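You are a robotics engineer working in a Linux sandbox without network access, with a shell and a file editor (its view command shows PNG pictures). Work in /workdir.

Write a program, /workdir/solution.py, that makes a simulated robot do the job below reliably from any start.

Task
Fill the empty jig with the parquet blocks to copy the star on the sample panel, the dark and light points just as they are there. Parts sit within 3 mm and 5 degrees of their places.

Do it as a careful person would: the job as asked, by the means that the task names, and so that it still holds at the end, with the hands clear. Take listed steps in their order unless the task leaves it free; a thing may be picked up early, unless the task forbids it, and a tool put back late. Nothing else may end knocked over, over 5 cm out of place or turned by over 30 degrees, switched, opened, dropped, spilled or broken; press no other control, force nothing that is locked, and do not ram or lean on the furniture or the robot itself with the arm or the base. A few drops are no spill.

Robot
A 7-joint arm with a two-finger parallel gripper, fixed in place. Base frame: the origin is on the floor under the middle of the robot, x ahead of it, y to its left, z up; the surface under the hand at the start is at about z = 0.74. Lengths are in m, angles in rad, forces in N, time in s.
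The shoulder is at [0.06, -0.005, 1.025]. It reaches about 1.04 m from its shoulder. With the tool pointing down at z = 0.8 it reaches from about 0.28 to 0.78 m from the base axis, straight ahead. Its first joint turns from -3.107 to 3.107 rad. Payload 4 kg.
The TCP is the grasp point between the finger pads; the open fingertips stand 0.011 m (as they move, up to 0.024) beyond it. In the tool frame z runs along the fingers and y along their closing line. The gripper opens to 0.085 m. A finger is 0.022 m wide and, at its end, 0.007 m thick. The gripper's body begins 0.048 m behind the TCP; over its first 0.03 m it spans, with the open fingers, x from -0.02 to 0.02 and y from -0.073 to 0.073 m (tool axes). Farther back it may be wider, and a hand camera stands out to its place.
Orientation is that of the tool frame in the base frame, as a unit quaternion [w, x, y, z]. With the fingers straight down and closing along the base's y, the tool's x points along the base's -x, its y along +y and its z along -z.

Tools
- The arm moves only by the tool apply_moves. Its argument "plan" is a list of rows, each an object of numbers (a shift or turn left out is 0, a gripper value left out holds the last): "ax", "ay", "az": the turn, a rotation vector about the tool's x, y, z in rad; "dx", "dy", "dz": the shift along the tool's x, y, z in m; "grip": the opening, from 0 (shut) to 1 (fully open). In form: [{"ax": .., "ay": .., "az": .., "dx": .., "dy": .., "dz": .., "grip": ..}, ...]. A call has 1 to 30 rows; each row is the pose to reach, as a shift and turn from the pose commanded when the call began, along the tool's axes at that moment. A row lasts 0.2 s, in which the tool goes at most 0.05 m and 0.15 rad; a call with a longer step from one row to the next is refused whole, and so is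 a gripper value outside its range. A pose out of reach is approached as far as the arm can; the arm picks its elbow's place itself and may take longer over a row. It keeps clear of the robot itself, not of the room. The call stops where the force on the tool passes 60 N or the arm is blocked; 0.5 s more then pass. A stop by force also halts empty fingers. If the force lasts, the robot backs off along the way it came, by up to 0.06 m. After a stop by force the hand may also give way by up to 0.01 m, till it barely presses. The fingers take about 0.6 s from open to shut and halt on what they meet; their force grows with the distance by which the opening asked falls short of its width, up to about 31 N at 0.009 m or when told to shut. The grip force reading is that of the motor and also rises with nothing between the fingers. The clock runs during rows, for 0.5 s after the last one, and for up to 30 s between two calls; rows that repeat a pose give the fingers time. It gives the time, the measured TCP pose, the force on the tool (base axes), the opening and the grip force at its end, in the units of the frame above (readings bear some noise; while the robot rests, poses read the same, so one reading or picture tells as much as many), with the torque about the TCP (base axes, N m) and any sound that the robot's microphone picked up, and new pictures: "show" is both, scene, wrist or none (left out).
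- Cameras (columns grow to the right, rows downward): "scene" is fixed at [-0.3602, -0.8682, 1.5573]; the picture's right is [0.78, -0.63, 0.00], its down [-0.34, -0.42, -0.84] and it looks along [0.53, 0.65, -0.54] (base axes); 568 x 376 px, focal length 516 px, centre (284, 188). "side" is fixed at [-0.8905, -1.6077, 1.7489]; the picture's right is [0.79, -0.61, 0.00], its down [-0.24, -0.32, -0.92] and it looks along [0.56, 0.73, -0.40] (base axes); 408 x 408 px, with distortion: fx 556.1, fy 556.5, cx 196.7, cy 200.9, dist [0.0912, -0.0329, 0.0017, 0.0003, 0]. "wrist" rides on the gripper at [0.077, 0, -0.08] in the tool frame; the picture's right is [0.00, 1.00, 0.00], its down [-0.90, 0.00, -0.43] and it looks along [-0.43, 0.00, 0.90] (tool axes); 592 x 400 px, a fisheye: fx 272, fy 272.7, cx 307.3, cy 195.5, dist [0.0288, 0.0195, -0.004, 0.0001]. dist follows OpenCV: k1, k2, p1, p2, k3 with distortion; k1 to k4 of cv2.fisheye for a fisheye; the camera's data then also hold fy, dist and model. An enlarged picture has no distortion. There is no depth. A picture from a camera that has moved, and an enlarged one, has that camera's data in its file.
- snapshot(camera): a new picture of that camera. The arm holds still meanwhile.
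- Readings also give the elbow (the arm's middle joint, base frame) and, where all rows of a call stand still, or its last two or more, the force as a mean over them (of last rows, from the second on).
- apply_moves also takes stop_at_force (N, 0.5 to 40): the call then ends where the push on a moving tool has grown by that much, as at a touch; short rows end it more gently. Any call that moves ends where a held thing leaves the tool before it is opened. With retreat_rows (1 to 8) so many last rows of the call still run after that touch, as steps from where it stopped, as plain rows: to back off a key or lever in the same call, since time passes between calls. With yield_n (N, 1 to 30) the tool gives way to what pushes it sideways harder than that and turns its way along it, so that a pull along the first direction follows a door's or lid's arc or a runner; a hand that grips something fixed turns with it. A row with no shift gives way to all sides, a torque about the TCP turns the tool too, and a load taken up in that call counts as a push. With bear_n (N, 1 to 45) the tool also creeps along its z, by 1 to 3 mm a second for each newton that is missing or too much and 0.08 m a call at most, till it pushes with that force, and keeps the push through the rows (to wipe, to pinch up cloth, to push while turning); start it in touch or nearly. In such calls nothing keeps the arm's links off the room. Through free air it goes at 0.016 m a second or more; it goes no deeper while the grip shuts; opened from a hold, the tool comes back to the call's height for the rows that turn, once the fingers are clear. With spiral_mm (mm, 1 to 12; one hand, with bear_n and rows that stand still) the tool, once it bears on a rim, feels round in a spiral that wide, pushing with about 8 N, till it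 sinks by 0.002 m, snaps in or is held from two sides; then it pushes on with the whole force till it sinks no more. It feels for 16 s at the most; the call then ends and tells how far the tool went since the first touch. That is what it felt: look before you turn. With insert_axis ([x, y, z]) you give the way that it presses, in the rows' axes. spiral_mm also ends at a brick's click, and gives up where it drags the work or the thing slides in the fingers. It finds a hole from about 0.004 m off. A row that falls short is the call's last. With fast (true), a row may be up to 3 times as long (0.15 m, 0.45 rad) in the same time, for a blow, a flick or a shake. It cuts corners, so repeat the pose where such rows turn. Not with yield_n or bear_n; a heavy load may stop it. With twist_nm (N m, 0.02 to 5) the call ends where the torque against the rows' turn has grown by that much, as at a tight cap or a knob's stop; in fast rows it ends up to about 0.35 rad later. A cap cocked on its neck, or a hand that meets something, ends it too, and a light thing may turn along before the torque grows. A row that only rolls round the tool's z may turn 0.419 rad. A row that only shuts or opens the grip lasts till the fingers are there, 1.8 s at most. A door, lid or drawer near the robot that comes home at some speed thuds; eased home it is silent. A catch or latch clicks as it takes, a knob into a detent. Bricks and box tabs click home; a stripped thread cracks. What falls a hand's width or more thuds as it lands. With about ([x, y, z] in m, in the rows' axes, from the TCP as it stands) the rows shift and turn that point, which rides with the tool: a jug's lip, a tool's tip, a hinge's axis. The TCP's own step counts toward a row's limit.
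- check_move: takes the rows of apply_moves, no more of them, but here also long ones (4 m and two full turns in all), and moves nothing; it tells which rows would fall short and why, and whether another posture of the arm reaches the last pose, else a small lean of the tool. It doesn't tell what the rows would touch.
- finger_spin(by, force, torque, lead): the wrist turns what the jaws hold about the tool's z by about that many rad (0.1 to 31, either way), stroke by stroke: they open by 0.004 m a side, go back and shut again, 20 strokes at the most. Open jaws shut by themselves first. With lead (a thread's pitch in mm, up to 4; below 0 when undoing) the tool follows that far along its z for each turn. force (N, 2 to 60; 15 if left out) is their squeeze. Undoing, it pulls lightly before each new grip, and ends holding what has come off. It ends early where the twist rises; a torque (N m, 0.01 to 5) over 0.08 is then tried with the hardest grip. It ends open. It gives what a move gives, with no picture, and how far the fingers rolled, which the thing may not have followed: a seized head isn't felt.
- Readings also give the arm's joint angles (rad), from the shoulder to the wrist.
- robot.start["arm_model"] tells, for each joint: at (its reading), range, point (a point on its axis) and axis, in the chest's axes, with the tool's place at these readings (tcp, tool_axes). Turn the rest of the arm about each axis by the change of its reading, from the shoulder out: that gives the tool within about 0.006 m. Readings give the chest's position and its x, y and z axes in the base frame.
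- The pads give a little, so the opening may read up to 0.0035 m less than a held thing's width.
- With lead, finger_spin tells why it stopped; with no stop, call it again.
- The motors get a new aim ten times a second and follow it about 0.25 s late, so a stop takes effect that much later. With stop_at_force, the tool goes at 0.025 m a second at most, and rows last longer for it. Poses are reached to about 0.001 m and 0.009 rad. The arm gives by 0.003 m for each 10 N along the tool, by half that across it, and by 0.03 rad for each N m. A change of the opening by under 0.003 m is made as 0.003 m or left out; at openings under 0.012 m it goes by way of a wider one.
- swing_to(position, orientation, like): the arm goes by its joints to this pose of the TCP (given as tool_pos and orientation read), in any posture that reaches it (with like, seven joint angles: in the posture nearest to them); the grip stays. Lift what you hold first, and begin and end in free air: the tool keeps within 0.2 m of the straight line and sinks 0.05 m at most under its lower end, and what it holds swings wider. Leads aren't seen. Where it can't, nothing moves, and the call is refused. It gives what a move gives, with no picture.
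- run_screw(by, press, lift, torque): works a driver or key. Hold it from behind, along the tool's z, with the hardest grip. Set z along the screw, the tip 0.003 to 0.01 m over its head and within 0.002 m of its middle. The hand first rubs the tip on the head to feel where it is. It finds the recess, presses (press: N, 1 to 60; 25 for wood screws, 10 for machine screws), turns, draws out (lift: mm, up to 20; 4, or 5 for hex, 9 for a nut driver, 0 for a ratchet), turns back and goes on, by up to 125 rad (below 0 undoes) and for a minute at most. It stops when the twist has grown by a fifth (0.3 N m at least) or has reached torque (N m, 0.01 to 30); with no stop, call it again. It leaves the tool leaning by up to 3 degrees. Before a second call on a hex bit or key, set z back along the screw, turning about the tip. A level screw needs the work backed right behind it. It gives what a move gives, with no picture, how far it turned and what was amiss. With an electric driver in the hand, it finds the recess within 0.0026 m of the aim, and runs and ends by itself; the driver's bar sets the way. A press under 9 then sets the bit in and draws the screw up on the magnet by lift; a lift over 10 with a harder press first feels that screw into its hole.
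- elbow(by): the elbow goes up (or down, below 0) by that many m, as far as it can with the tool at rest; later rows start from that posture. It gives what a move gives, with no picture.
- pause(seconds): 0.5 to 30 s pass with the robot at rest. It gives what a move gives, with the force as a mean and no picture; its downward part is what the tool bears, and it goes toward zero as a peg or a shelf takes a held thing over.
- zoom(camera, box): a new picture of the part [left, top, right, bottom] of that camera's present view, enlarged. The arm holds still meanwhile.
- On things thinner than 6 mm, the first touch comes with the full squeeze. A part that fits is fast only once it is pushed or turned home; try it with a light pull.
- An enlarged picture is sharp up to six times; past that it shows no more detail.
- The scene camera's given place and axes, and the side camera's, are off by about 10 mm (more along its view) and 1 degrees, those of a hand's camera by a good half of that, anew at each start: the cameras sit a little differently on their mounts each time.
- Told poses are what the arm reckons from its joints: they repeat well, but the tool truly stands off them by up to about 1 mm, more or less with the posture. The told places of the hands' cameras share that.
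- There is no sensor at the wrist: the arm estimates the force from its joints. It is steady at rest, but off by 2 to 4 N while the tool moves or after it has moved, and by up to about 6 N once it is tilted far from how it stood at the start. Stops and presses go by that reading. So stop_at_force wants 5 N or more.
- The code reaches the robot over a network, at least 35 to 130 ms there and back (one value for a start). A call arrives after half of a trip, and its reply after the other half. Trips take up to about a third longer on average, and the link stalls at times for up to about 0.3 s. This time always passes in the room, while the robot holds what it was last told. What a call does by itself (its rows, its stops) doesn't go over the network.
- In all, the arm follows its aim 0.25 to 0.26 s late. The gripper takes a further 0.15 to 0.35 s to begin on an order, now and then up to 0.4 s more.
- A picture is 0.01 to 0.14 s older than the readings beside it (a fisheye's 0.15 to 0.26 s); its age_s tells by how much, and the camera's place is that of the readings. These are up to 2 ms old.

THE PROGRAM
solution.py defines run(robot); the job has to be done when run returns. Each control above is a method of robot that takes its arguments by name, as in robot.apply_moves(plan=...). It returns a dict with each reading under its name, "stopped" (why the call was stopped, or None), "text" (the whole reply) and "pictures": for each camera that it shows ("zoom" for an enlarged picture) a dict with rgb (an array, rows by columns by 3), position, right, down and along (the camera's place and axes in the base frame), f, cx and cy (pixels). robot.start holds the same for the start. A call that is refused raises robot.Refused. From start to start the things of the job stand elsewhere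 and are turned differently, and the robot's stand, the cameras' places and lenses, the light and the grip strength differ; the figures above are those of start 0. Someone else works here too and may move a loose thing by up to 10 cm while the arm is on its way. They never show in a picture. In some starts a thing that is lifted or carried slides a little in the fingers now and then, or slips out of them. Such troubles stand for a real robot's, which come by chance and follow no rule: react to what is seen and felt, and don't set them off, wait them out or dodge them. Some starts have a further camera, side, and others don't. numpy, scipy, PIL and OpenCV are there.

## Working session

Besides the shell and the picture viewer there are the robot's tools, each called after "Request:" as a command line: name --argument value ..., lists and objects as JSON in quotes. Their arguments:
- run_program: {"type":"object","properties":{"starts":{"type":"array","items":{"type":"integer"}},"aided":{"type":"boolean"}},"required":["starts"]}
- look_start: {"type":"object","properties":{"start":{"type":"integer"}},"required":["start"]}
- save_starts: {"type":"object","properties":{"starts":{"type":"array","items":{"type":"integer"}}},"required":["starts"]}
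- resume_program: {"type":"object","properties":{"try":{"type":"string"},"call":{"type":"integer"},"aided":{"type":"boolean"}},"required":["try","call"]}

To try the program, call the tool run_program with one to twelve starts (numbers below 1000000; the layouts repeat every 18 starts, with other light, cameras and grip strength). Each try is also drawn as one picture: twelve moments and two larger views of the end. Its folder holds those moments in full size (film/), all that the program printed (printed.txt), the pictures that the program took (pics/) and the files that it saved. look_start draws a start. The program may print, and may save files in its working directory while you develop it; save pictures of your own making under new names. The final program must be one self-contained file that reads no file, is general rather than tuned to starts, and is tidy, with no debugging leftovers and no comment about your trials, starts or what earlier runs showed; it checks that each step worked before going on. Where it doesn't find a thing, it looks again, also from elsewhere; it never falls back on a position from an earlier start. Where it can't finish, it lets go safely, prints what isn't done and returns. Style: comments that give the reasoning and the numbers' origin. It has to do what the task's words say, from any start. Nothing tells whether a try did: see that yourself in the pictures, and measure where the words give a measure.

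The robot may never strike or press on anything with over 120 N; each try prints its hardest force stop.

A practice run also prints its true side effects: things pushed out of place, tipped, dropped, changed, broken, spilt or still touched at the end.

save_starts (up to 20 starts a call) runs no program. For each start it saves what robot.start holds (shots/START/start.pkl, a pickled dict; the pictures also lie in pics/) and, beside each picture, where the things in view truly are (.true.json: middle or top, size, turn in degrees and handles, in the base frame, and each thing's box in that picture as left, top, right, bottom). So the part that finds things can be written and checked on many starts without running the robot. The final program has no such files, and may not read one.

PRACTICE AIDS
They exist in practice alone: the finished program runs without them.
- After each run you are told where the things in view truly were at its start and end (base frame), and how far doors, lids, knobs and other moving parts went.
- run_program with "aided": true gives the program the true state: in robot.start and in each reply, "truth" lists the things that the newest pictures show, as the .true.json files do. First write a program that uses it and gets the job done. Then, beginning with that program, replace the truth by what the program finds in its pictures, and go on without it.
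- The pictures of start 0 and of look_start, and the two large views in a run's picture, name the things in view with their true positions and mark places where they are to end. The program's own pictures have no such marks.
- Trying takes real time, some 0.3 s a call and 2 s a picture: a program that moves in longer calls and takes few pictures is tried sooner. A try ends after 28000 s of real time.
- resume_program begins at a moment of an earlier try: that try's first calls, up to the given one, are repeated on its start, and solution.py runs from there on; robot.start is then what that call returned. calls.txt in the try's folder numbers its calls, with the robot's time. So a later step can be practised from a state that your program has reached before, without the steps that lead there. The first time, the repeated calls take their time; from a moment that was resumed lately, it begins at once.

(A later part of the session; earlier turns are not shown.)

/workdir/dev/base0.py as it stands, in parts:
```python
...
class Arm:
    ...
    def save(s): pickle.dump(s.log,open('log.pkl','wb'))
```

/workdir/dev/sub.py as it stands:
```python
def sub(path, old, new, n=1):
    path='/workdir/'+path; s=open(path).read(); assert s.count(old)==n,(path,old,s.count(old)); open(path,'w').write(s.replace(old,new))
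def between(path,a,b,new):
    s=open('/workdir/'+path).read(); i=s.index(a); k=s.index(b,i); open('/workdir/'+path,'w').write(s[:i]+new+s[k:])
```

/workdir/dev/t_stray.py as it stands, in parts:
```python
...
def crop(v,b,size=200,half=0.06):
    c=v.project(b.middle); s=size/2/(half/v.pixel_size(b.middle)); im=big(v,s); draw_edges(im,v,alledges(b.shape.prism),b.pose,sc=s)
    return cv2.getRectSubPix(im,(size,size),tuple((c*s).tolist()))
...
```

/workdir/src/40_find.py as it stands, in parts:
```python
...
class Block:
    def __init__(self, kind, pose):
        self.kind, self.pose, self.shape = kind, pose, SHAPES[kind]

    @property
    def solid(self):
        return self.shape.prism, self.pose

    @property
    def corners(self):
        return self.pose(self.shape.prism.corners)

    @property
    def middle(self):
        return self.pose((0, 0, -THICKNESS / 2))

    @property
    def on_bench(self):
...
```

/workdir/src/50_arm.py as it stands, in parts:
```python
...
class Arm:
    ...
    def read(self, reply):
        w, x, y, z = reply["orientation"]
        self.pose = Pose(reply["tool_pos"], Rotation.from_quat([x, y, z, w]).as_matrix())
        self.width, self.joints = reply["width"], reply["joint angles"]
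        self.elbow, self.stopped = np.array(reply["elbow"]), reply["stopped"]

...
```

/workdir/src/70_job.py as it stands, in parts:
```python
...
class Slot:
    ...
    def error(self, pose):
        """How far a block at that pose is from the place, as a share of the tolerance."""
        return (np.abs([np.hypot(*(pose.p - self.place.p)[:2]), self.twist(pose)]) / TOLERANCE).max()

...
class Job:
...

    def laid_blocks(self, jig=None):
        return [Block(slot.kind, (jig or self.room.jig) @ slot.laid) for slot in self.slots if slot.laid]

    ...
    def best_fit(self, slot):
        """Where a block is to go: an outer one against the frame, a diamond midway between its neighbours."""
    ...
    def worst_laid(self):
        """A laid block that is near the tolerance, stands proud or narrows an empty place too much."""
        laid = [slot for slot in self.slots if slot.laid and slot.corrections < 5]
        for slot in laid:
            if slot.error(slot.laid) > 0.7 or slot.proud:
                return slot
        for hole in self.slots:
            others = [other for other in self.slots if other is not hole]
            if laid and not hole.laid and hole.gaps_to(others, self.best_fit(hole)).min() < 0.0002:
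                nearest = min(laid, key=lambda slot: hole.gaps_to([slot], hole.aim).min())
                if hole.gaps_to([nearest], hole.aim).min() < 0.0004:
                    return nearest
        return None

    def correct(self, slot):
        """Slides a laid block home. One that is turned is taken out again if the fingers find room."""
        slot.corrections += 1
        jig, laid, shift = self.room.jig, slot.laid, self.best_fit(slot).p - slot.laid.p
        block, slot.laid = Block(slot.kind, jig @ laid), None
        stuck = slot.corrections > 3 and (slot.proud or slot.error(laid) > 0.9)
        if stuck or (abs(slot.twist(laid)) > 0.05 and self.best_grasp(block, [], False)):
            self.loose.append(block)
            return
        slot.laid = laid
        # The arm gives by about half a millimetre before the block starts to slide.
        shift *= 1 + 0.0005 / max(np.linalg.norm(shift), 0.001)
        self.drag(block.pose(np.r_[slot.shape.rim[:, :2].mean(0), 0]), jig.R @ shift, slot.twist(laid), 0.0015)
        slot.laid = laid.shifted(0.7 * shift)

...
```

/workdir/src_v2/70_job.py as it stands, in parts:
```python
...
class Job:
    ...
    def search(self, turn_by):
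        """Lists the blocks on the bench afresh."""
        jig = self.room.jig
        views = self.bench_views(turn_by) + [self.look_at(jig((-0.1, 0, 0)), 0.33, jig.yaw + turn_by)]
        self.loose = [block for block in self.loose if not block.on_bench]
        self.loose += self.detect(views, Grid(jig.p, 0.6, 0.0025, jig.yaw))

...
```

```bash
cd /workdir && python3 - <<'E'
import glob,re
for f in sorted(glob.glob('runs/022_*/trace.txt')+glob.glob('runs/019_*/trace.txt')+glob.glob('runs/018_*/trace.txt')):
    L=open(f).read().split('\n')
    for i,l in enumerate(L):
        if 'correct >' in l:
            slot=l.split('slot ')[1].split()[0]
            def find(rng):
                for k in rng:
                    m=re.search(rf' {slot}:\(([^)]*)\)',L[k]) if 'inspect <' in L[k] else None
                    if m: return m.group(1)
            print(f[5:16],l.split('> ')[1][:60].ljust(60),'|',find(range(i,0,-1)),'->',find(range(i,len(L))), 'drag' if 'drag' in L[i+1] else 'OUT', 'STOP' if 'STOPPED' in L[i+2] else '')
E
```

```text
018_start12 slot 4 err 0.62 proud False to [0. 0.]                       | -0.2,-1.8,0.0 -> -0.2,0.0,0.0 drag 
018_start12 slot 10 err 0.33 proud False to [ 1.46 -0.09]                | 1.5,0.5,1.7 -> 1.4,-0.3,1.2 drag 
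018_start12 slot 15 err 0.52 proud False to [0.62 0.04]                  | -0.6,1.8,-1.2 -> 0.7,-0.0,-1.0 drag 
018_start12 slot 12 err 0.33 proud False to [-0.05 -0.15]                | 0.5,-1.2,-0.3 -> 0.1,-0.9,-0.3 drag 
018_start8/ slot 3 err 0.40 proud False to [0. 0.]                       | -1.5,1.8,1.3 -> -0.7,1.3,1.0 drag 
019_start11 slot 15 err 0.48 proud False to [-1.02 -0.09]                | -1.4,1.3,-2.4 -> -1.7,1.0,-2.4 drag 
019_start11 slot 15 err 0.48 proud False to [-0.33 -0.06]                | -1.7,1.0,-2.4 -> -0.3,0.2,-1.2 drag 
019_start13 slot 3 err 0.37 proud False to [0. 0.]                       | -1.2,1.5,-1.8 -> -0.7,0.9,-1.1 drag 
019_start13 slot 11 err 0.96 proud False to [-0.22  0.38]                | -3.0,1.0,1.4 -> -0.5,0.5,0.5 drag 
019_start13 slot 4 err 0.67 proud False to [0. 0.]                       | -1.2,2.0,0.5 -> -0.3,0.7,-0.2 drag 
019_start7/ slot 14 err 0.94 proud False to [0.16 0.89]                  | 2.6,2.0,-0.5 -> 0.5,0.5,-0.1 drag 
019_start8/ slot 7 err 1.32 proud False to [0. 0.]                       | -3.2,3.2,2.7 -> -0.3,1.0,1.0 drag 
019_start8/ slot 5 err 1.13 proud False to [0. 0.]                       | -3.4,-0.4,0.1 -> -1.8,-0.2,-0.0 drag 
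019_start8/ slot 5 err 0.60 proud False to [0. 0.]                       | -1.8,-0.6,0.2 -> -1.4,-0.2,0.0 drag 
019_start8/ slot 12 err 0.46 proud False to [-0.28  0.28]                | -1.6,-0.8,1.5 -> -0.4,0.4,1.3 drag 
019_start8/ slot 0 err 0.19 proud False to [0. 0.]                       | -0.8,-1.4,0.7 -> -0.3,-0.4,0.1 drag 
022_start29 slot 3 err 0.77 proud False to [0. 0.]                       | -2.1,1.9,3.8 -> -0.2,0.3,-0.0 OUT 
022_start29 slot 4 err 1.06 proud False to [0. 0.]                       | -0.1,3.1,0.1 -> -0.1,1.6,-0.1 drag 
022_start29 slot 12 err 0.41 proud False to [-0.14 -0.48]                | 0.2,-1.7,0.5 -> -0.6,-0.1,0.3 drag 
022_start29 slot 15 err 0.96 proud False to [1.01 0.14]                  | 2.4,0.2,-0.9 -> 0.8,1.1,-0.4 drag 
022_start29 slot 10 err 0.75 proud False to [-1.14  0.62]                | -1.5,1.2,-0.3 -> -1.2,1.2,0.0 drag 
022_start29 slot 10 err 0.73 proud False to [-1.24  0.6 ]                | -1.5,1.2,-0.2 -> -1.4,0.5,-0.4 drag 
022_start30 slot 13 err 0.67 proud False to [0.61 0.04]                  | 2.1,1.0,0.1 -> 1.0,-0.1,-0.0 drag 
022_start30 slot 5 err 0.61 proud False to [0. 0.]                       | -1.8,-0.4,-0.0 -> -0.7,-0.2,0.0 drag 
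022_start31 slot 9 err 0.87 proud False to [ 0.05 -0.54]                 | 0.1,-3.1,0.2 -> 0.9,-1.1,0.3 drag 
022_start31 slot 9 err 0.68 proud False to [0.24 0.3 ]                   | 2.2,-0.6,0.0 -> -0.4,0.5,0.0 drag 
022_start31 slot 10 err 0.72 proud False to [-0.58 -0.76]                | -1.2,-1.1,-0.4 -> -0.5,-0.3,-0.2 drag 
022_start32 slot 10 err 0.90 proud False to [-1.18  0.09]                | -2.2,-0.0,0.3 -> -1.6,0.1,0.1 drag 
022_start32 slot 10 err 0.71 proud False to [-1.19  0.27]                | -1.6,0.1,0.1 -> -1.6,0.1,0.1 drag 
022_start32 slot 10 err 0.71 proud False to [-1.15  0.27]                | -1.6,0.1,0.1 -> -1.4,-0.0,0.0 drag 
022_start32 slot 9 err 0.34 proud False to [0.2  0.63]                   | 0.9,-0.6,1.7 -> 0.4,0.1,1.5 drag 
022_start33 slot 8 err 0.68 proud False to [0.06 0.67]                   | -2.1,1.1,-1.5 -> 0.2,0.8,-0.8 drag 
022_start34 slot 8 err 0.52 proud False to [0.29 0.08]                   | -1.5,1.0,-0.8 -> -0.1,0.1,-0.6 drag 
022_start35 slot 5 err 0.58 proud False to [0. 0.]                       | -1.7,-0.3,-0.2 -> -1.0,-0.2,-0.1 drag 
022_start35 slot 11 err 0.80 proud False to [0.02 0.64]                  | 0.7,2.7,0.5 -> 0.6,1.1,0.4 drag 
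022_start35 slot 10 err 0.72 proud False to [-0.62 -0.33]                | -1.5,-0.6,-1.5 -> -0.5,-0.1,-1.1 drag 
022_start36 slot 9 err 0.32 proud False to [ 0.02 -0.29]                 | -0.1,-1.4,1.0 -> -0.1,-0.4,0.5 drag 
022_start36 slot 14 err 0.65 proud False to [0.08 0.62]                  | 2.0,1.4,-0.4 -> 0.4,0.8,-0.4 drag 
022_start36 slot 13 err 0.52 proud False to [ 0.43 -0.17]                | 1.1,-1.6,-2.2 -> 0.8,-0.4,-1.8 drag 
```

```bash
cd /workdir && cat > /tmp/e.py <<'E'
exec(open('/workdir/dev/sub.py').read())
sub('src/70_job.py','''        laid = [slot for slot in self.slots if slot.laid and slot.corrections < 5]
        for slot in laid:
            if slot.error(slot.laid) > 0.7 or slot.proud:
                return slot
''','''        laid = [slot for slot in self.slots if slot.laid and slot.corrections < 5]
        for slot in laid:  # 0.6 of the tolerance leaves over a millimetre for the error of measuring
            if slot.error(slot.laid) > (0.6 if self.full else 0.75) or slot.proud:
                return slot
''')
sub('src/70_job.py','''        jig, laid, shift = self.room.jig, slot.laid, self.best_fit(slot).p - slot.laid.p
''','''        goal = slot.place if self.full else self.best_fit(slot)  # till then, room is left for the others
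        jig, laid, shift = self.room.jig, slot.laid, goal.p - slot.laid.p
''')
sub('src/70_job.py','''    def laid_blocks(self, jig=None):
''','''    @property
    def full(self):
        return all(slot.laid for slot in self.slots)

    def laid_blocks(self, jig=None):
''')
E
python3 /tmp/e.py && dev/build.sh dev/x_trace.py; ls runs/022_start33/film | tail -4; python3 - <<'E'
from PIL import Image
import glob
ims=[]
for s in (33,34,30):
    fs=sorted(glob.glob(f'/workdir/runs/022_start{s}/film/*'))
    im=Image.open([f for f in fs if 'wrist' not in f][-1]).convert('RGB'); print(im.size)
    ims.append(im)
W=Image.new('RGB',(sum(i.width for i in ims),ims[0].height))
x=0
for i in ims: W.paste(i,(x,0)); x+=i.width
W.save('/tmp/v.png')
E
```

```text
08_421s.png
09_522s.png
10_677s.png
11_723s.png
(640, 400)
(640, 400)
(640, 400)
```

View /tmp/v.png

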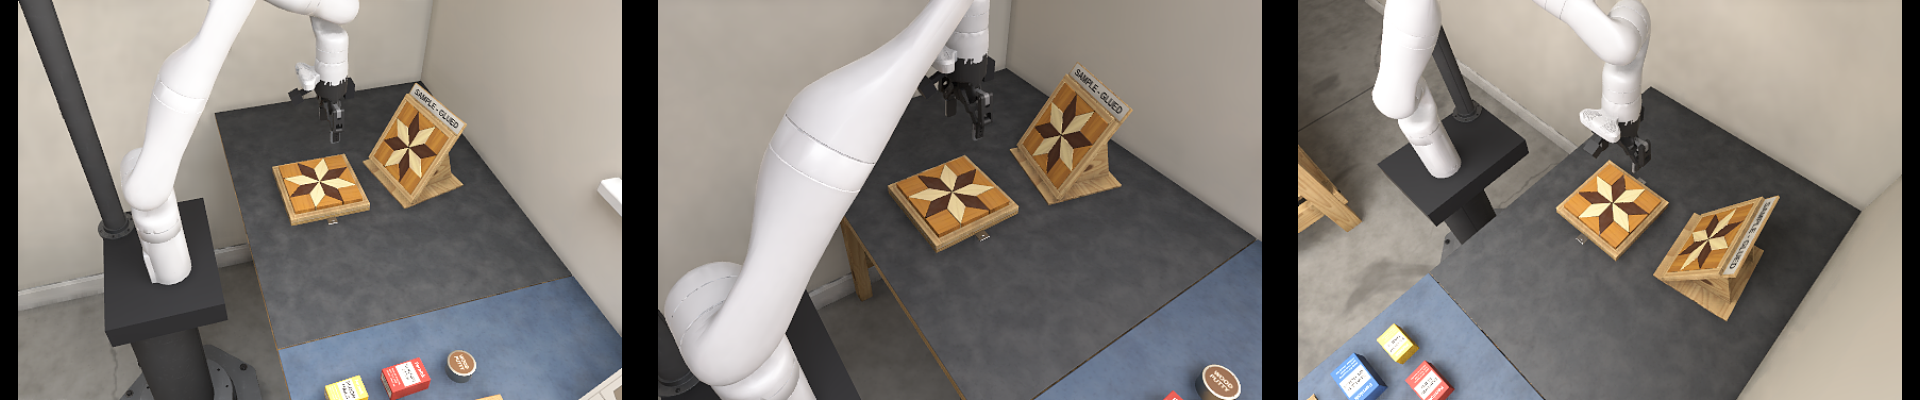

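```bash
cd /workdir && python3 - <<'E'
from PIL import Image
im=Image.open('/tmp/v.png')
a=im.crop((260,70,480,240)).resize((880,680),Image.BICUBIC); b=im.crop((875,60,1145,260)).resize((918,680),Image.BICUBIC)
W=Image.new('RGB',(1798,680)); W.paste(a,(0,0)); W.paste(b,(880,0)); W.save('/tmp/v2.png')
E
```

```text
(no output)
```

View /tmp/v2.png

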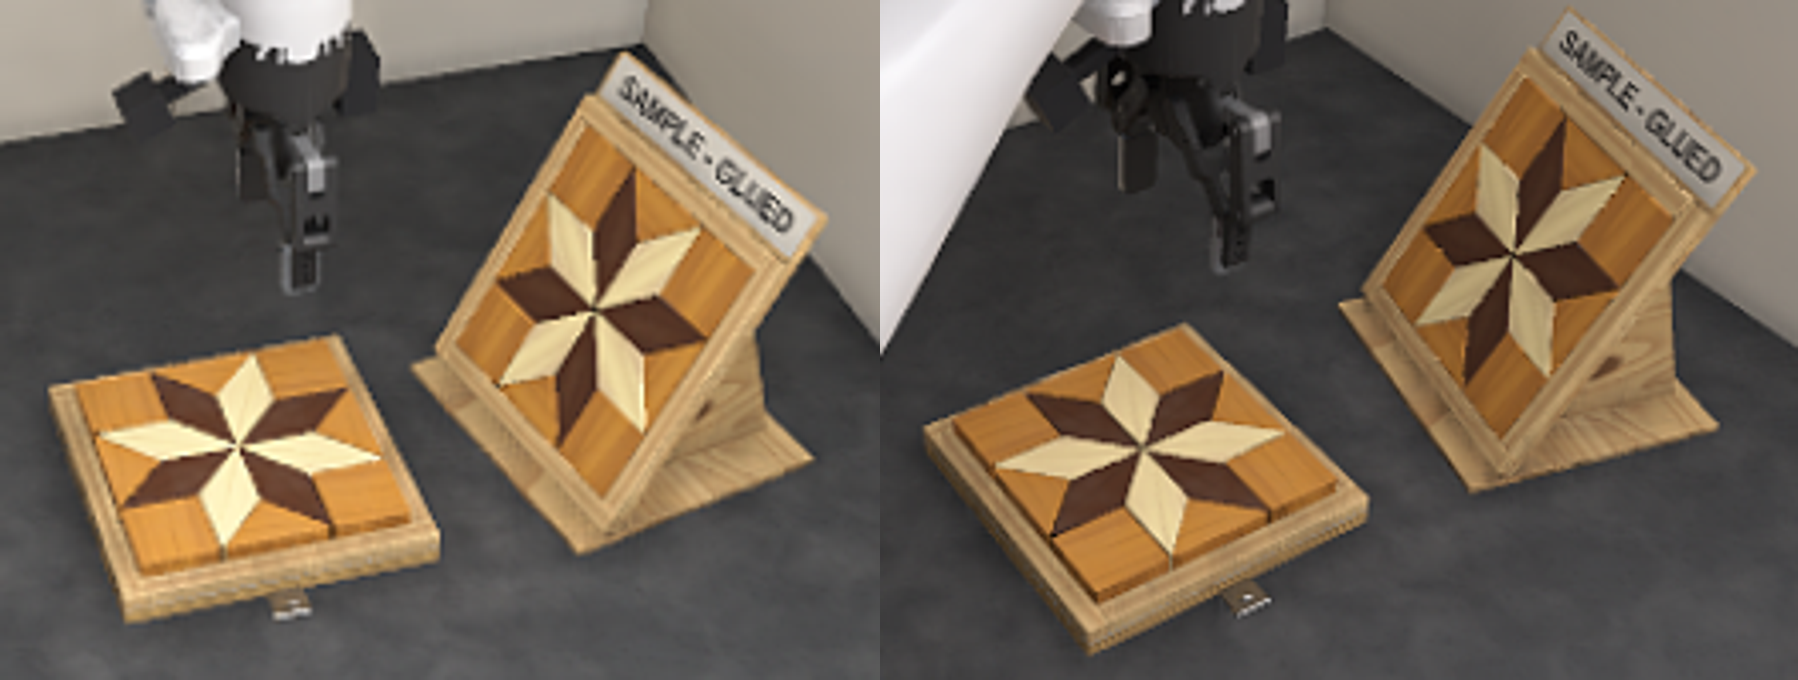

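Request:
run_program --starts '[37,38,39,40,41,42,43,44,45,46,47,48]'

```text
start 37: the program ran to its end; ended at 652 s after 544 calls; force stops 0; side effects: none; picture: runs/023_start37/film.png
truly, at the start (base frame, m): walnut diamond middle [-0.002, 0.514, 0.751], turned 149.0 degrees; maple diamond middle [0.215, 0.323, 0.751], turned -32.0 degrees; walnut diamond middle [0.085, 0.391, 0.751], turned -170.0 degrees; maple diamond middle [0.023, 0.638, 0.751], turned -51.0 degrees; walnut diamond middle [0.072, 0.595, 0.751], turned 137.0 degrees; maple diamond middle [0.299, 0.198, 0.751], turned 128.0 degrees; walnut diamond middle [0.435, 0.464, 0.751], turned -143.0 degrees; maple diamond middle [-0.07, 0.741, 0.751], turned -40.0 degrees; oak triangle middle [0.141, 0.68, 0.751], turned -145.0 degrees; oak triangle middle [0.417, 0.216, 0.751], turned 18.0 degrees; oak triangle middle [0.056, 0.797, 0.751], turned 40.0 degrees; oak triangle middle [0.407, 0.104, 0.751], turned 76.0 degrees; oak square middle [0.254, 0.821, 0.751], turned 23.0 degrees; oak square middle [0.352, 0.292, 0.751], turned 109.0 degrees; oak square middle [0.137, 0.847, 0.751], turned -95.0 degrees; oak square middle [0.525, 0.325, 0.751], turned -120.0 degrees
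truly, at the end (base frame, m): walnut diamond middle [0.233, 0.556, 0.763], turned 159.0 degrees; maple diamond middle [0.232, 0.467, 0.763], turned -158.0 degrees; walnut diamond middle [0.195, 0.466, 0.763], turned 158.0 degrees; maple diamond middle [0.196, 0.556, 0.763], turned 24.0 degrees; walnut diamond middle [0.17, 0.53, 0.763], turned -112.0 degrees; maple diamond middle [0.17, 0.493, 0.763], turned 113.0 degrees; walnut diamond middle [0.259, 0.492, 0.763], turned 68.0 degrees; maple diamond middle [0.259, 0.529, 0.763], turned -67.0 degrees; oak triangle middle [0.163, 0.561, 0.763], turned 135.0 degrees; oak triangle middle [0.264, 0.46, 0.763], turned -45.0 degrees; oak triangle middle [0.265, 0.561, 0.763], turned 45.0 degrees; oak triangle middle [0.164, 0.461, 0.763], turned -135.0 degrees; oak square middle [0.125, 0.511, 0.763], turned 45.0 degrees; oak square middle [0.214, 0.422, 0.763], turned -45.0 degrees; oak square middle [0.214, 0.601, 0.763], turned -45.0 degrees; oak square middle [0.304, 0.511, 0.763], turned 135.0 degrees
Done: all sixteen blocks lie in their places.
laid 16 calls 544 pics 163 secs 1051

start 38: the program ran to its end; ended at 679 s after 603 calls; force stops 0; side effects: none; picture: runs/023_start38/film.png
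truly, at the start (base frame, m): walnut diamond middle [0.474, 0.395, 0.751], turned -85.0 degrees; maple diamond middle [0.457, -0.02, 0.751], turned 121.0 degrees; walnut diamond middle [0.327, -0.071, 0.751], turned -92.0 degrees; maple diamond middle [0.301, 0.223, 0.751], turned -169.0 degrees; walnut diamond middle [0.32, 0.433, 0.751], turned -108.0 degrees; maple diamond middle [0.42, -0.178, 0.751], turned -98.0 degrees; walnut diamond middle [0.301, 0.014, 0.751], turned -19.0 degrees; maple diamond middle [0.355, 0.508, 0.751], turned -82.0 degrees; oak triangle middle [0.49, 0.316, 0.751], turned -116.0 degrees; oak triangle middle [0.559, -0.194, 0.751], turned 125.0 degrees; oak triangle middle [0.551, 0.488, 0.751], turned 60.0 degrees; oak triangle middle [0.311, -0.276, 0.751], turned 77.0 degrees; oak square middle [0.654, 0.379, 0.751], turned -180.0 degrees; oak square middle [0.661, 0.002, 0.751], turned -102.0 degrees; oak square middle [0.641, 0.482, 0.751], turned -144.0 degrees; oak square middle [0.585, -0.082, 0.751], turned 59.0 degrees
truly, at the end (base frame, m): walnut diamond middle [0.445, 0.205, 0.763], turned -158.0 degrees; maple diamond middle [0.444, 0.116, 0.763], turned -22.0 degrees; walnut diamond middle [0.418, 0.141, 0.763], turned 113.0 degrees; maple diamond middle [0.419, 0.178, 0.763], turned 68.0 degrees; walnut diamond middle [0.508, 0.178, 0.763], turned -67.0 degrees; maple diamond middle [0.507, 0.142, 0.763], turned 68.0 degrees; walnut diamond middle [0.481, 0.115, 0.763], turned -158.0 degrees; maple diamond middle [0.482, 0.205, 0.763], turned -22.0 degrees; oak triangle middle [0.464, 0.231, 0.763], turned 90.0 degrees; oak triangle middle [0.463, 0.089, 0.763], turned -90.0 degrees; oak triangle middle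 [0.534, 0.16, 0.763], turned 0.0 degrees; oak triangle middle [0.392, 0.16, 0.763], turned -180.0 degrees; oak square middle [0.526, 0.223, 0.763], turned 0.0 degrees; oak square middle [0.526, 0.097, 0.763], turned 90.0 degrees; oak square middle [0.4, 0.223, 0.763], turned 0.0 degrees; oak square middle [0.4, 0.097, 0.763], turned -90.0 degrees
Setback: a light block slipped out of the fingers.
Done: all sixteen blocks lie in their places.
laid 16 calls 603 pics 212 secs 1184

start 39: the program ran to its end; ended at 741 s after 670 calls; force stops 0; side effects: none; picture: runs/023_start39/film.png
truly, at the start (base frame, m): walnut diamond middle [0.432, 0.323, 0.751], turned -28.0 degrees; maple diamond middle [0.444, 0.054, 0.751], turned 71.0 degrees; walnut diamond middle [0.455, -0.021, 0.751], turned 94.0 degrees; maple diamond middle [0.428, 0.457, 0.751], turned 136.0 degrees; walnut diamond middle [0.453, 0.546, 0.751], turned -99.0 degrees; maple diamond middle [0.483, -0.103, 0.751], turned 93.0 degrees; walnut diamond middle [0.599, -0.113, 0.751], turned 106.0 degrees; maple diamond middle [0.466, 0.658, 0.751], turned -39.0 degrees; oak triangle middle [0.576, 0.607, 0.751], turned 116.0 degrees; oak triangle middle [0.405, 0.182, 0.751], turned 50.0 degrees; oak triangle middle [0.611, 0.53, 0.751], turned 102.0 degrees; oak triangle middle [0.755, -0.048, 0.751], turned -77.0 degrees; oak square middle [0.583, 0.432, 0.751], turned 66.0 degrees; oak square middle [0.566, 0.053, 0.751], turned -176.0 degrees; oak square middle [0.745, 0.563, 0.751], turned 157.0 degrees; oak square middle [0.733, 0.06, 0.751], turned -25.0 degrees
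truly, at the end (base frame, m): walnut diamond middle [0.544, 0.304, 0.763], turned 22.0 degrees; maple diamond middle [0.544, 0.216, 0.763], turned 158.0 degrees; walnut diamond middle [0.581, 0.215, 0.763], turned 22.0 degrees; maple diamond middle [0.518, 0.278, 0.763], turned 67.0 degrees; walnut diamond middle [0.609, 0.277, 0.763], turned 112.0 degrees; maple diamond middle [0.607, 0.241, 0.763], turned 68.0 degrees; walnut diamond middle [0.517, 0.241, 0.763], turned 113.0 degrees; maple diamond middle [0.581, 0.303, 0.763], turned 158.0 degrees; oak triangle middle [0.634, 0.259, 0.763], turned 0.0 degrees; oak triangle middle [0.492, 0.26, 0.763], turned 180.0 degrees; oak triangle middle [0.564, 0.331, 0.763], turned 90.0 degrees; oak triangle middle [0.563, 0.188, 0.763], turned -90.0 degrees; oak square middle [0.626, 0.323, 0.763], turned -90.0 degrees; oak square middle [0.626, 0.196, 0.763], turned 90.0 degrees; oak square middle [0.5, 0.323, 0.763], turned -90.0 degrees; oak square middle [0.5, 0.196, 0.763], turned 180.0 degrees
Setback: a triangle block slipped out of the fingers.
Setback: a dark block slipped out of the fingers.
Done: all sixteen blocks lie in their places.
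laid 16 calls 670 pics 241 secs 1265

start 40: the program ran to its end; ended at 666 s after 555 calls; force stops 0; side effects: none; picture: runs/023_start40/film.png
truly, at the start (base frame, m): walnut diamond middle [0.617, 0.435, 0.751], turned -67.0 degrees; maple diamond middle [0.346, -0.148, 0.751], turned 108.0 degrees; walnut diamond middle [0.649, -0.144, 0.751], turned 173.0 degrees; maple diamond middle [0.477, 0.405, 0.751], turned -67.0 degrees; walnut diamond middle [0.293, 0.255, 0.751], turned -179.0 degrees; maple diamond middle [0.303, 0.129, 0.751], turned 167.0 degrees; walnut diamond middle [0.481, -0.114, 0.751], turned -101.0 degrees; maple diamond middle [0.432, 0.494, 0.751], turned 105.0 degrees; oak triangle middle [0.315, 0.564, 0.751], turned 169.0 degrees; oak triangle middle [0.445, -0.034, 0.751], turned -45.0 degrees; oak triangle middle [0.606, 0.555, 0.751], turned -175.0 degrees; oak triangle middle [0.638, 0.038, 0.751], turned -2.0 degrees; oak square middle [0.59, 0.341, 0.751], turned -25.0 degrees; oak square middle [0.353, 0.02, 0.751], turned -112.0 degrees; oak square middle [0.716, 0.508, 0.751], turned 157.0 degrees; oak square middle [0.558, 0.045, 0.751], turned 61.0 degrees
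truly, at the end (base frame, m): walnut diamond middle [0.506, 0.229, 0.763], turned -67.0 degrees; maple diamond middle [0.508, 0.191, 0.763], turned 68.0 degrees; walnut diamond middle [0.445, 0.254, 0.763], turned -157.0 degrees; maple diamond middle [0.482, 0.256, 0.763], turned 158.0 degrees; walnut diamond middle [0.418, 0.192, 0.763], turned 113.0 degrees; maple diamond middle [0.445, 0.165, 0.763], turned -23.0 degrees; walnut diamond middle [0.482, 0.165, 0.763], turned 22.0 degrees; maple diamond middle [0.418, 0.228, 0.763], turned -112.0 degrees; oak triangle middle [0.392, 0.21, 0.763], turned -180.0 degrees; oak triangle middle [0.464, 0.139, 0.763], turned -90.0 degrees; oak triangle middle [0.462, 0.281, 0.763], turned 90.0 degrees; oak triangle middle [0.534, 0.211, 0.763], turned 0.0 degrees; oak square middle [0.526, 0.273, 0.763], turned 180.0 degrees; oak square middle [0.4, 0.147, 0.763], turned 90.0 degrees; oak square middle [0.4, 0.273, 0.763], turned 0.0 degrees; oak square middle [0.526, 0.147, 0.763], turned -90.0 degrees
Done: all sixteen blocks lie in their places.
laid 16 calls 555 pics 162 secs 1120

start 41: the program ran to its end; ended at 776 s after 653 calls; force stops 0; side effects: none; picture: runs/023_start41/film.png
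truly, at the start (base frame, m): walnut diamond middle [0.407, 0.277, 0.751], turned 14.0 degrees; maple diamond middle [0.457, 0.042, 0.751], turned -88.0 degrees; walnut diamond middle [0.402, 0.132, 0.751], turned -171.0 degrees; maple diamond middle [0.432, 0.468, 0.751], turned -81.0 degrees; walnut diamond middle [0.707, 0.373, 0.751], turned -104.0 degrees; maple diamond middle [0.435, -0.089, 0.751], turned -24.0 degrees; walnut diamond middle [0.514, -0.214, 0.751], turned 23.0 degrees; maple diamond middle [0.481, 0.553, 0.751], turned -117.0 degrees; oak triangle middle [0.572, 0.516, 0.751], turned -179.0 degrees; oak triangle middle [0.355, 0.004, 0.751], turned -6.0 degrees; oak triangle middle [0.6, 0.601, 0.751], turned -69.0 degrees; oak triangle middle [0.527, -0.081, 0.751], turned 149.0 degrees; oak square middle [0.699, 0.574, 0.751], turned 69.0 degrees; oak square middle [0.636, -0.034, 0.751], turned 22.0 degrees; oak square middle [0.698, 0.466, 0.751], turned 154.0 degrees; oak square middle [0.733, -0.064, 0.751], turned 3.0 degrees
truly, at the end (base frame, m): walnut diamond middle [0.545, 0.256, 0.763], turned 23.0 degrees; maple diamond middle [0.545, 0.166, 0.763], turned -23.0 degrees; walnut diamond middle [0.519, 0.191, 0.763], turned -67.0 degrees; maple diamond middle [0.52, 0.229, 0.763], turned 68.0 degrees; walnut diamond middle [0.607, 0.228, 0.763], turned -67.0 degrees; maple diamond middle [0.607, 0.191, 0.763], turned -112.0 degrees; walnut diamond middle [0.582, 0.164, 0.763], turned -158.0 degrees; maple diamond middle [0.581, 0.254, 0.763], turned -22.0 degrees; oak triangle middle [0.564, 0.281, 0.763], turned 90.0 degrees; oak triangle middle [0.492, 0.211, 0.763], turned 180.0 degrees; oak triangle middle [0.634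, 0.209, 0.763], turned 0.0 degrees; oak triangle middle [0.562, 0.138, 0.763], turned -90.0 degrees; oak square middle [0.5, 0.273, 0.763], turned 180.0 degrees; oak square middle [0.626, 0.146, 0.763], turned -90.0 degrees; oak square middle [0.626, 0.273, 0.763], turned -90.0 degrees; oak square middle [0.5, 0.147, 0.763], turned 180.0 degrees
Setback: a square block slipped out of the fingers.
Setback: the fingers did not get hold of the light block.
Done: all sixteen blocks lie in their places.
laid 16 calls 653 pics 202 secs 1278

start 42: the program ran to its end; ended at 737 s after 599 calls; force stops 0; side effects: none; picture: runs/023_start42/film.png
truly, at the start (base frame, m): walnut diamond middle [0.576, 0.002, 0.751], turned -82.0 degrees; maple diamond middle [0.441, -0.059, 0.751], turned -15.0 degrees; walnut diamond middle [0.316, -0.2, 0.751], turned -177.0 degrees; maple diamond middle [0.753, -0.126, 0.751], turned 135.0 degrees; walnut diamond middle [0.663, 0.053, 0.751], turned -131.0 degrees; maple diamond middle [0.239, -0.312, 0.751], turned 4.0 degrees; walnut diamond middle [0.455, -0.332, 0.751], turned 42.0 degrees; maple diamond middle [0.778, 0.09, 0.751], turned -157.0 degrees; oak triangle middle [0.81, -0.218, 0.751], turned -19.0 degrees; oak triangle middle [0.371, -0.485, 0.751], turned -137.0 degrees; oak triangle middle [0.76, -0.023, 0.751], turned 118.0 degrees; oak triangle middle [0.262, -0.456, 0.751], turned -96.0 degrees; oak square middle [0.926, -0.069, 0.751], turned 110.0 degrees; oak square middle [0.393, -0.251, 0.751], turned 50.0 degrees; oak square middle [0.873, -0.141, 0.751], turned -57.0 degrees; oak square middle [0.573, -0.507, 0.751], turned -44.0 degrees
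truly, at the end (base frame, m): walnut diamond middle [0.565, -0.135, 0.763], turned -23.0 degrees; maple diamond middle [0.529, -0.135, 0.763], turned -158.0 degrees; walnut diamond middle [0.503, -0.16, 0.763], turned -113.0 degrees; maple diamond middle [0.591, -0.161, 0.763], turned 113.0 degrees; walnut diamond middle [0.592, -0.197, 0.763], turned 68.0 degrees; maple diamond middle [0.503, -0.198, 0.763], turned -68.0 degrees; walnut diamond middle [0.529, -0.223, 0.763], turned 157.0 degrees; maple diamond middle [0.566, -0.223, 0.763], turned -158.0 degrees; oak triangle middle [0.598, -0.229, 0.763], turned -45.0 degrees; oak triangle middle [0.496, -0.229, 0.763], turned -135.0 degrees; oak triangle middle [0.598, -0.129, 0.763], turned 45.0 degrees; oak triangle middle [0.497, -0.128, 0.763], turned 135.0 degrees; oak square middle [0.636, -0.179, 0.763], turned -45.0 degrees; oak square middle [0.457, -0.179, 0.763], turned -135.0 degrees; oak square middle [0.547, -0.089, 0.763], turned -45.0 degrees; oak square middle [0.547, -0.268, 0.763], turned -45.0 degrees
Done: all sixteen blocks lie in their places.
laid 16 calls 599 pics 185 secs 1205

start 43: the program ran to its end; ended at 666 s after 537 calls; force stops 0; side effects: none; picture: runs/023_start43/film.png
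truly, at the start (base frame, m): walnut diamond middle [0.123, 0.549, 0.751], turned -8.0 degrees; maple diamond middle [0.479, 0.32, 0.751], turned 148.0 degrees; walnut diamond middle [0.393, 0.198, 0.751], turned -24.0 degrees; maple diamond middle [0.153, 0.714, 0.751], turned -59.0 degrees; walnut diamond middle [0.153, 0.832, 0.751], turned 121.0 degrees; maple diamond middle [0.535, 0.217, 0.751], turned -41.0 degrees; walnut diamond middle [0.467, 0.13, 0.751], turned -127.0 degrees; maple diamond middle [0.034, 0.663, 0.751], turned 90.0 degrees; oak triangle middle [-0.05, 0.583, 0.751], turned 11.0 degrees; oak triangle middle [0.272, 0.305, 0.751], turned -107.0 degrees; oak triangle middle [0.189, 0.391, 0.751], turned 159.0 degrees; oak triangle middle [0.599, 0.479, 0.751], turned 128.0 degrees; oak square middle [0.282, 0.657, 0.751], turned -147.0 degrees; oak square middle [0.543, 0.388, 0.751], turned 57.0 degrees; oak square middle [0.245, 0.805, 0.751], turned 98.0 degrees; oak square middle [0.629, 0.344, 0.751], turned -35.0 degrees
truly, at the end (base frame, m): walnut diamond middle [0.276, 0.495, 0.763], turned 67.0 degrees; maple diamond middle [0.338, 0.431, 0.763], turned 22.0 degrees; walnut diamond middle [0.301, 0.431, 0.763], turned -22.0 degrees; maple diamond middle [0.275, 0.458, 0.763], turned 113.0 degrees; walnut diamond middle [0.338, 0.519, 0.763], turned 158.0 degrees; maple diamond middle [0.365, 0.494, 0.763], turned -67.0 degrees; walnut diamond middle [0.365, 0.457, 0.763], turned 67.0 degrees; maple diamond middle [0.302, 0.52, 0.763], turned -156.0 degrees; oak triangle middle [0.37, 0.425, 0.763], turned -45.0 degrees; oak triangle middle [0.27, 0.426, 0.763], turned -135.0 degrees; oak triangle middle [0.27, 0.526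, 0.763], turned 135.0 degrees; oak triangle middle [0.37, 0.527, 0.763], turned 45.0 degrees; oak square middle [0.32, 0.565, 0.763], turned -135.0 degrees; oak square middle [0.41, 0.476, 0.763], turned -45.0 degrees; oak square middle [0.231, 0.476, 0.763], turned -45.0 degrees; oak square middle [0.32, 0.387, 0.763], turned -45.0 degrees
Done: all sixteen blocks lie in their places.
laid 16 calls 537 pics 152 secs 1054

start 44: the program ran to its end; ended at 641 s after 539 calls; force stops 0; side effects: none; picture: runs/023_start44/film.png
truly, at the start (base frame, m): walnut diamond middle [0.248, 0.623, 0.751], turned -177.0 degrees; maple diamond middle [0.237, 0.076, 0.751], turned -13.0 degrees; walnut diamond middle [0.538, -0.088, 0.751], turned -8.0 degrees; maple diamond middle [0.25, 0.37, 0.751], turned -178.0 degrees; walnut diamond middle [0.278, 0.51, 0.751], turned 148.0 degrees; maple diamond middle [0.251, -0.084, 0.751], turned 150.0 degrees; walnut diamond middle [0.453, -0.097, 0.751], turned -10.0 degrees; maple diamond middle [0.542, 0.457, 0.751], turned 29.0 degrees; oak triangle middle [0.364, 0.44, 0.751], turned -171.0 degrees; oak triangle middle [0.446, 0.009, 0.751], turned -61.0 degrees; oak triangle middle [0.447, 0.497, 0.751], turned 8.0 degrees; oak triangle middle [0.334, 0.057, 0.751], turned 103.0 degrees; oak square middle [0.626, 0.454, 0.751], turned 7.0 degrees; oak square middle [0.522, 0.102, 0.751], turned 104.0 degrees; oak square middle [0.674, 0.555, 0.751], turned -179.0 degrees; oak square middle [0.645, 0.018, 0.751], turned -180.0 degrees
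truly, at the end (base frame, m): walnut diamond middle [0.458, 0.277, 0.763], turned -68.0 degrees; maple diamond middle [0.394, 0.215, 0.763], turned -21.0 degrees; walnut diamond middle [0.368, 0.242, 0.763], turned 113.0 degrees; maple diamond middle [0.369, 0.279, 0.763], turned -112.0 degrees; walnut diamond middle [0.395, 0.304, 0.763], turned -157.0 degrees; maple diamond middle [0.457, 0.241, 0.763], turned 67.0 degrees; walnut diamond middle [0.431, 0.216, 0.763], turned -157.0 degrees; maple diamond middle [0.432, 0.304, 0.763], turned -22.0 degrees; oak triangle middle [0.414, 0.331, 0.763], turned 90.0 degrees; oak triangle middle [0.342, 0.261, 0.763], turned 180.0 degrees; oak triangle middle [0.484, 0.259, 0.763], turned 0.0 degrees; oak triangle middle [0.414, 0.189, 0.763], turned -90.0 degrees; oak square middle [0.476, 0.323, 0.763], turned 0.0 degrees; oak square middle [0.476, 0.197, 0.763], turned 0.0 degrees; oak square middle [0.35, 0.323, 0.763], turned 0.0 degrees; oak square middle [0.35, 0.197, 0.763], turned 90.0 degrees
Done: all sixteen blocks lie in their places.
laid 16 calls 539 pics 150 secs 1064

start 45: the program ran to its end; ended at 841 s after 705 calls; force stops 0; side effects: none; picture: runs/023_start45/film.png
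truly, at the start (base frame, m): walnut diamond middle [0.42, 0.07, 0.751], turned 137.0 degrees; maple diamond middle [0.585, 0.074, 0.751], turned -1.0 degrees; walnut diamond middle [0.625, -0.051, 0.751], turned 138.0 degrees; maple diamond middle [0.266, 0.351, 0.751], turned -117.0 degrees; walnut diamond middle [0.095, 0.395, 0.751], turned 52.0 degrees; maple diamond middle [0.476, 0.021, 0.751], turned -41.0 degrees; walnut diamond middle [0.627, -0.168, 0.751], turned 41.0 degrees; maple diamond middle [0.186, 0.445, 0.751], turned -49.0 degrees; oak triangle middle [0.456, 0.449, 0.751], turned 56.0 degrees; oak triangle middle [0.684, 0.241, 0.751], turned -132.0 degrees; oak triangle middle [0.336, 0.476, 0.751], turned -159.0 degrees; oak triangle middle [0.767, 0.027, 0.751], turned 113.0 degrees; oak square middle [0.328, 0.64, 0.751], turned -168.0 degrees; oak square middle [0.755, 0.33, 0.751], turned 141.0 degrees; oak square middle [0.22, 0.543, 0.751], turned 130.0 degrees; oak square middle [0.799, 0.203, 0.751], turned -120.0 degrees
truly, at the end (base frame, m): walnut diamond middle [0.444, 0.219, 0.763], turned -23.0 degrees; maple diamond middle [0.48, 0.219, 0.763], turned -158.0 degrees; walnut diamond middle [0.505, 0.246, 0.763], turned 68.0 degrees; maple diamond middle [0.443, 0.309, 0.763], turned 22.0 degrees; walnut diamond middle [0.417, 0.281, 0.763], turned 68.0 degrees; maple diamond middle [0.418, 0.244, 0.763], turned 112.0 degrees; walnut diamond middle [0.481, 0.309, 0.763], turned -23.0 degrees; maple diamond middle [0.505, 0.283, 0.763], turned -68.0 degrees; oak triangle middle [0.411, 0.314, 0.763], turned 135.0 degrees; oak triangle middle [0.512, 0.214, 0.763], turned -45.0 degrees; oak triangle middle [0.512, 0.314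, 0.763], turned 45.0 degrees; oak triangle middle [0.412, 0.213, 0.763], turned -135.0 degrees; oak square middle [0.372, 0.264, 0.763], turned 45.0 degrees; oak square middle [0.551, 0.264, 0.763], turned 135.0 degrees; oak square middle [0.462, 0.353, 0.763], turned -135.0 degrees; oak square middle [0.462, 0.174, 0.763], turned 135.0 degrees
Setback: the fingers did not get hold of the triangle block.
Setback: a square block slipped out of the fingers.
Setback: a dark block slipped out of the fingers.
Done: all sixteen blocks lie in their places.
laid 16 calls 705 pics 227 secs 1369

start 46: the program ran to its end; ended at 655 s after 543 calls; force stops 0; side effects: none; picture: runs/023_start46/film.png
truly, at the start (base frame, m): walnut diamond middle [0.15, 0.527, 0.751], turned 108.0 degrees; maple diamond middle [0.263, 0.214, 0.751], turned 4.0 degrees; walnut diamond middle [0.371, 0.15, 0.751], turned 139.0 degrees; maple diamond middle [0.069, 0.459, 0.751], turned -113.0 degrees; walnut diamond middle [0.157, 0.339, 0.751], turned 60.0 degrees; maple diamond middle [0.501, 0.118, 0.751], turned 100.0 degrees; walnut diamond middle [0.415, 0.045, 0.751], turned 58.0 degrees; maple diamond middle [-0.026, 0.56, 0.751], turned 113.0 degrees; oak triangle middle [0.313, 0.69, 0.751], turned 117.0 degrees; oak triangle middle [0.486, 0.294, 0.751], turned 85.0 degrees; oak triangle middle [0.11, 0.633, 0.751], turned 153.0 degrees; oak triangle middle [0.606, 0.334, 0.751], turned 129.0 degrees; oak square middle [0.172, 0.745, 0.751], turned 76.0 degrees; oak square middle [0.561, 0.42, 0.751], turned -43.0 degrees; oak square middle [0.217, 0.626, 0.751], turned -106.0 degrees; oak square middle [0.726, 0.291, 0.751], turned 93.0 degrees
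truly, at the end (base frame, m): walnut diamond middle [0.338, 0.45, 0.763], turned 157.0 degrees; maple diamond middle [0.339, 0.361, 0.763], turned -158.0 degrees; walnut diamond middle [0.302, 0.361, 0.763], turned -22.0 degrees; maple diamond middle [0.276, 0.387, 0.763], turned 113.0 degrees; walnut diamond middle [0.276, 0.423, 0.763], turned -112.0 degrees; maple diamond middle [0.365, 0.424, 0.763], turned -69.0 degrees; walnut diamond middle [0.366, 0.386, 0.763], turned 68.0 degrees; maple diamond middle [0.301, 0.45, 0.763], turned -157.0 degrees; oak triangle middle [0.37, 0.354, 0.763], turned -45.0 degrees; oak triangle middle [0.37, 0.456, 0.763], turned 45.0 degrees; oak triangle middle [0.269, 0.455, 0.763], turned 135.0 degrees; oak triangle middle [0.27, 0.354, 0.763], turned -135.0 degrees; oak square middle [0.231, 0.405, 0.763], turned -135.0 degrees; oak square middle [0.41, 0.405, 0.763], turned -135.0 degrees; oak square middle [0.32, 0.495, 0.763], turned -45.0 degrees; oak square middle [0.32, 0.316, 0.763], turned -135.0 degrees
Setback: a square block slipped out of the fingers.
Setback: the fingers did not get hold of the light block.
Done: all sixteen blocks lie in their places.
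laid 16 calls 543 pics 158 secs 1071

start 47: the program ran to its end; ended at 725 s after 576 calls; force stops 0; side effects: none; picture: runs/023_start47/film.png
truly, at the start (base frame, m): walnut diamond middle [0.245, 0.542, 0.751], turned -47.0 degrees; maple diamond middle [0.336, 0.183, 0.751], turned 112.0 degrees; walnut diamond middle [0.586, 0.105, 0.751], turned 145.0 degrees; maple diamond middle [0.43, 0.087, 0.751], turned -111.0 degrees; walnut diamond middle [0.296, 0.429, 0.751], turned 123.0 degrees; maple diamond middle [0.644, 0.202, 0.751], turned 71.0 degrees; walnut diamond middle [0.757, 0.175, 0.751], turned 131.0 degrees; maple diamond middle [0.152, 0.319, 0.751], turned 69.0 degrees; oak triangle middle [0.354, 0.37, 0.751], turned 165.0 degrees; oak triangle middle [0.703, 0.11, 0.751], turned -136.0 degrees; oak triangle middle [0.124, 0.44, 0.751], turned 79.0 degrees; oak triangle middle [0.626, -0.011, 0.751], turned -127.0 degrees; oak square middle [0.399, 0.491, 0.751], turned 0.0 degrees; oak square middle [0.522, 0.016, 0.751], turned -50.0 degrees; oak square middle [0.293, 0.281, 0.751], turned 77.0 degrees; oak square middle [0.724, 0.268, 0.751], turned -123.0 degrees
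truly, at the end (base frame, m): walnut diamond middle [0.481, 0.309, 0.763], turned -23.0 degrees; maple diamond middle [0.417, 0.246, 0.763], turned 113.0 degrees; walnut diamond middle [0.506, 0.245, 0.763], turned 67.0 degrees; maple diamond middle [0.48, 0.221, 0.763], turned -157.0 degrees; walnut diamond middle [0.418, 0.283, 0.763], turned -113.0 degrees; maple diamond middle [0.506, 0.282, 0.763], turned -68.0 degrees; walnut diamond middle [0.443, 0.219, 0.763], turned -22.0 degrees; maple diamond middle [0.443, 0.309, 0.763], turned 22.0 degrees; oak triangle middle [0.41, 0.214, 0.763], turned -135.0 degrees; oak triangle middle [0.512, 0.213, 0.763], turned -45.0 degrees; oak triangle middle [0.411, 0.314, 0.763], turned 135.0 degrees; oak triangle middle [0.512, 0.314, 0.763], turned 45.0 degrees; oak square middle [0.462, 0.353, 0.763], turned -135.0 degrees; oak square middle [0.462, 0.174, 0.763], turned 135.0 degrees; oak square middle [0.372, 0.264, 0.763], turned -135.0 degrees; oak square middle [0.551, 0.264, 0.763], turned 135.0 degrees
Setback: a triangle block slipped out of the fingers.
Setback: a square block slipped out of the fingers.
Setback: a light block slipped out of the fingers.
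Done: all sixteen blocks lie in their places.
laid 16 calls 576 pics 175 secs 1181

start 48: the program ran to its end; ended at 726 s after 668 calls; force stops 0; side effects: none; picture: runs/023_start48/film.png
truly, at the start (base frame, m): walnut diamond middle [0.66, 0.539, 0.751], turned -60.0 degrees; maple diamond middle [0.565, 0.016, 0.751], turned 123.0 degrees; walnut diamond middle [0.353, 0.133, 0.751], turned 178.0 degrees; maple diamond middle [0.389, 0.449, 0.751], turned 174.0 degrees; walnut diamond middle [0.387, 0.566, 0.751], turned -178.0 degrees; maple diamond middle [0.475, -0.188, 0.751], turned 76.0 degrees; walnut diamond middle [0.632, -0.149, 0.751], turned -18.0 degrees; maple diamond middle [0.512, 0.602, 0.751], turned -112.0 degrees; oak triangle middle [0.633, 0.319, 0.751], turned 6.0 degrees; oak triangle middle [0.534, -0.08, 0.751], turned 100.0 degrees; oak triangle middle [0.354, 0.247, 0.751], turned -143.0 degrees; oak triangle middle [0.797, 0.077, 0.751], turned -149.0 degrees; oak square middle [0.534, 0.389, 0.751], turned 169.0 degrees; oak square middle [0.68, 0.087, 0.751], turned -73.0 degrees; oak square middle [0.488, 0.496, 0.751], turned 78.0 degrees; oak square middle [0.391, -0.096, 0.751], turned 146.0 degrees
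truly, at the end (base frame, m): walnut diamond middle [0.558, 0.228, 0.763], turned -67.0 degrees; maple diamond middle [0.494, 0.164, 0.763], turned 158.0 degrees; walnut diamond middle [0.469, 0.191, 0.763], turned 113.0 degrees; maple diamond middle [0.531, 0.255, 0.763], turned 158.0 degrees; walnut diamond middle [0.495, 0.253, 0.763], turned 22.0 degrees; maple diamond middle [0.559, 0.19, 0.763], turned 68.0 degrees; walnut diamond middle [0.531, 0.167, 0.763], turned -156.0 degrees; maple diamond middle [0.468, 0.228, 0.763], turned 67.0 degrees; oak triangle middle [0.513, 0.281, 0.763], turned 90.0 degrees; oak triangle middle [0.514, 0.138, 0.763], turned -90.0 degrees; oak triangle middle [0.442, 0.209, 0.763], turned 180.0 degrees; oak triangle middle [0.584, 0.209, 0.763], turned 0.0 degrees; oak square middle [0.576, 0.273, 0.763], turned 0.0 degrees; oak square middle [0.576, 0.146, 0.763], turned 180.0 degrees; oak square middle [0.45, 0.273, 0.763], turned -90.0 degrees; oak square middle [0.45, 0.147, 0.763], turned -90.0 degrees
Setback: a light block slipped out of the fingers.
Done: all sixteen blocks lie in their places.
laid 16 calls 668 pics 236 secs 1272
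```

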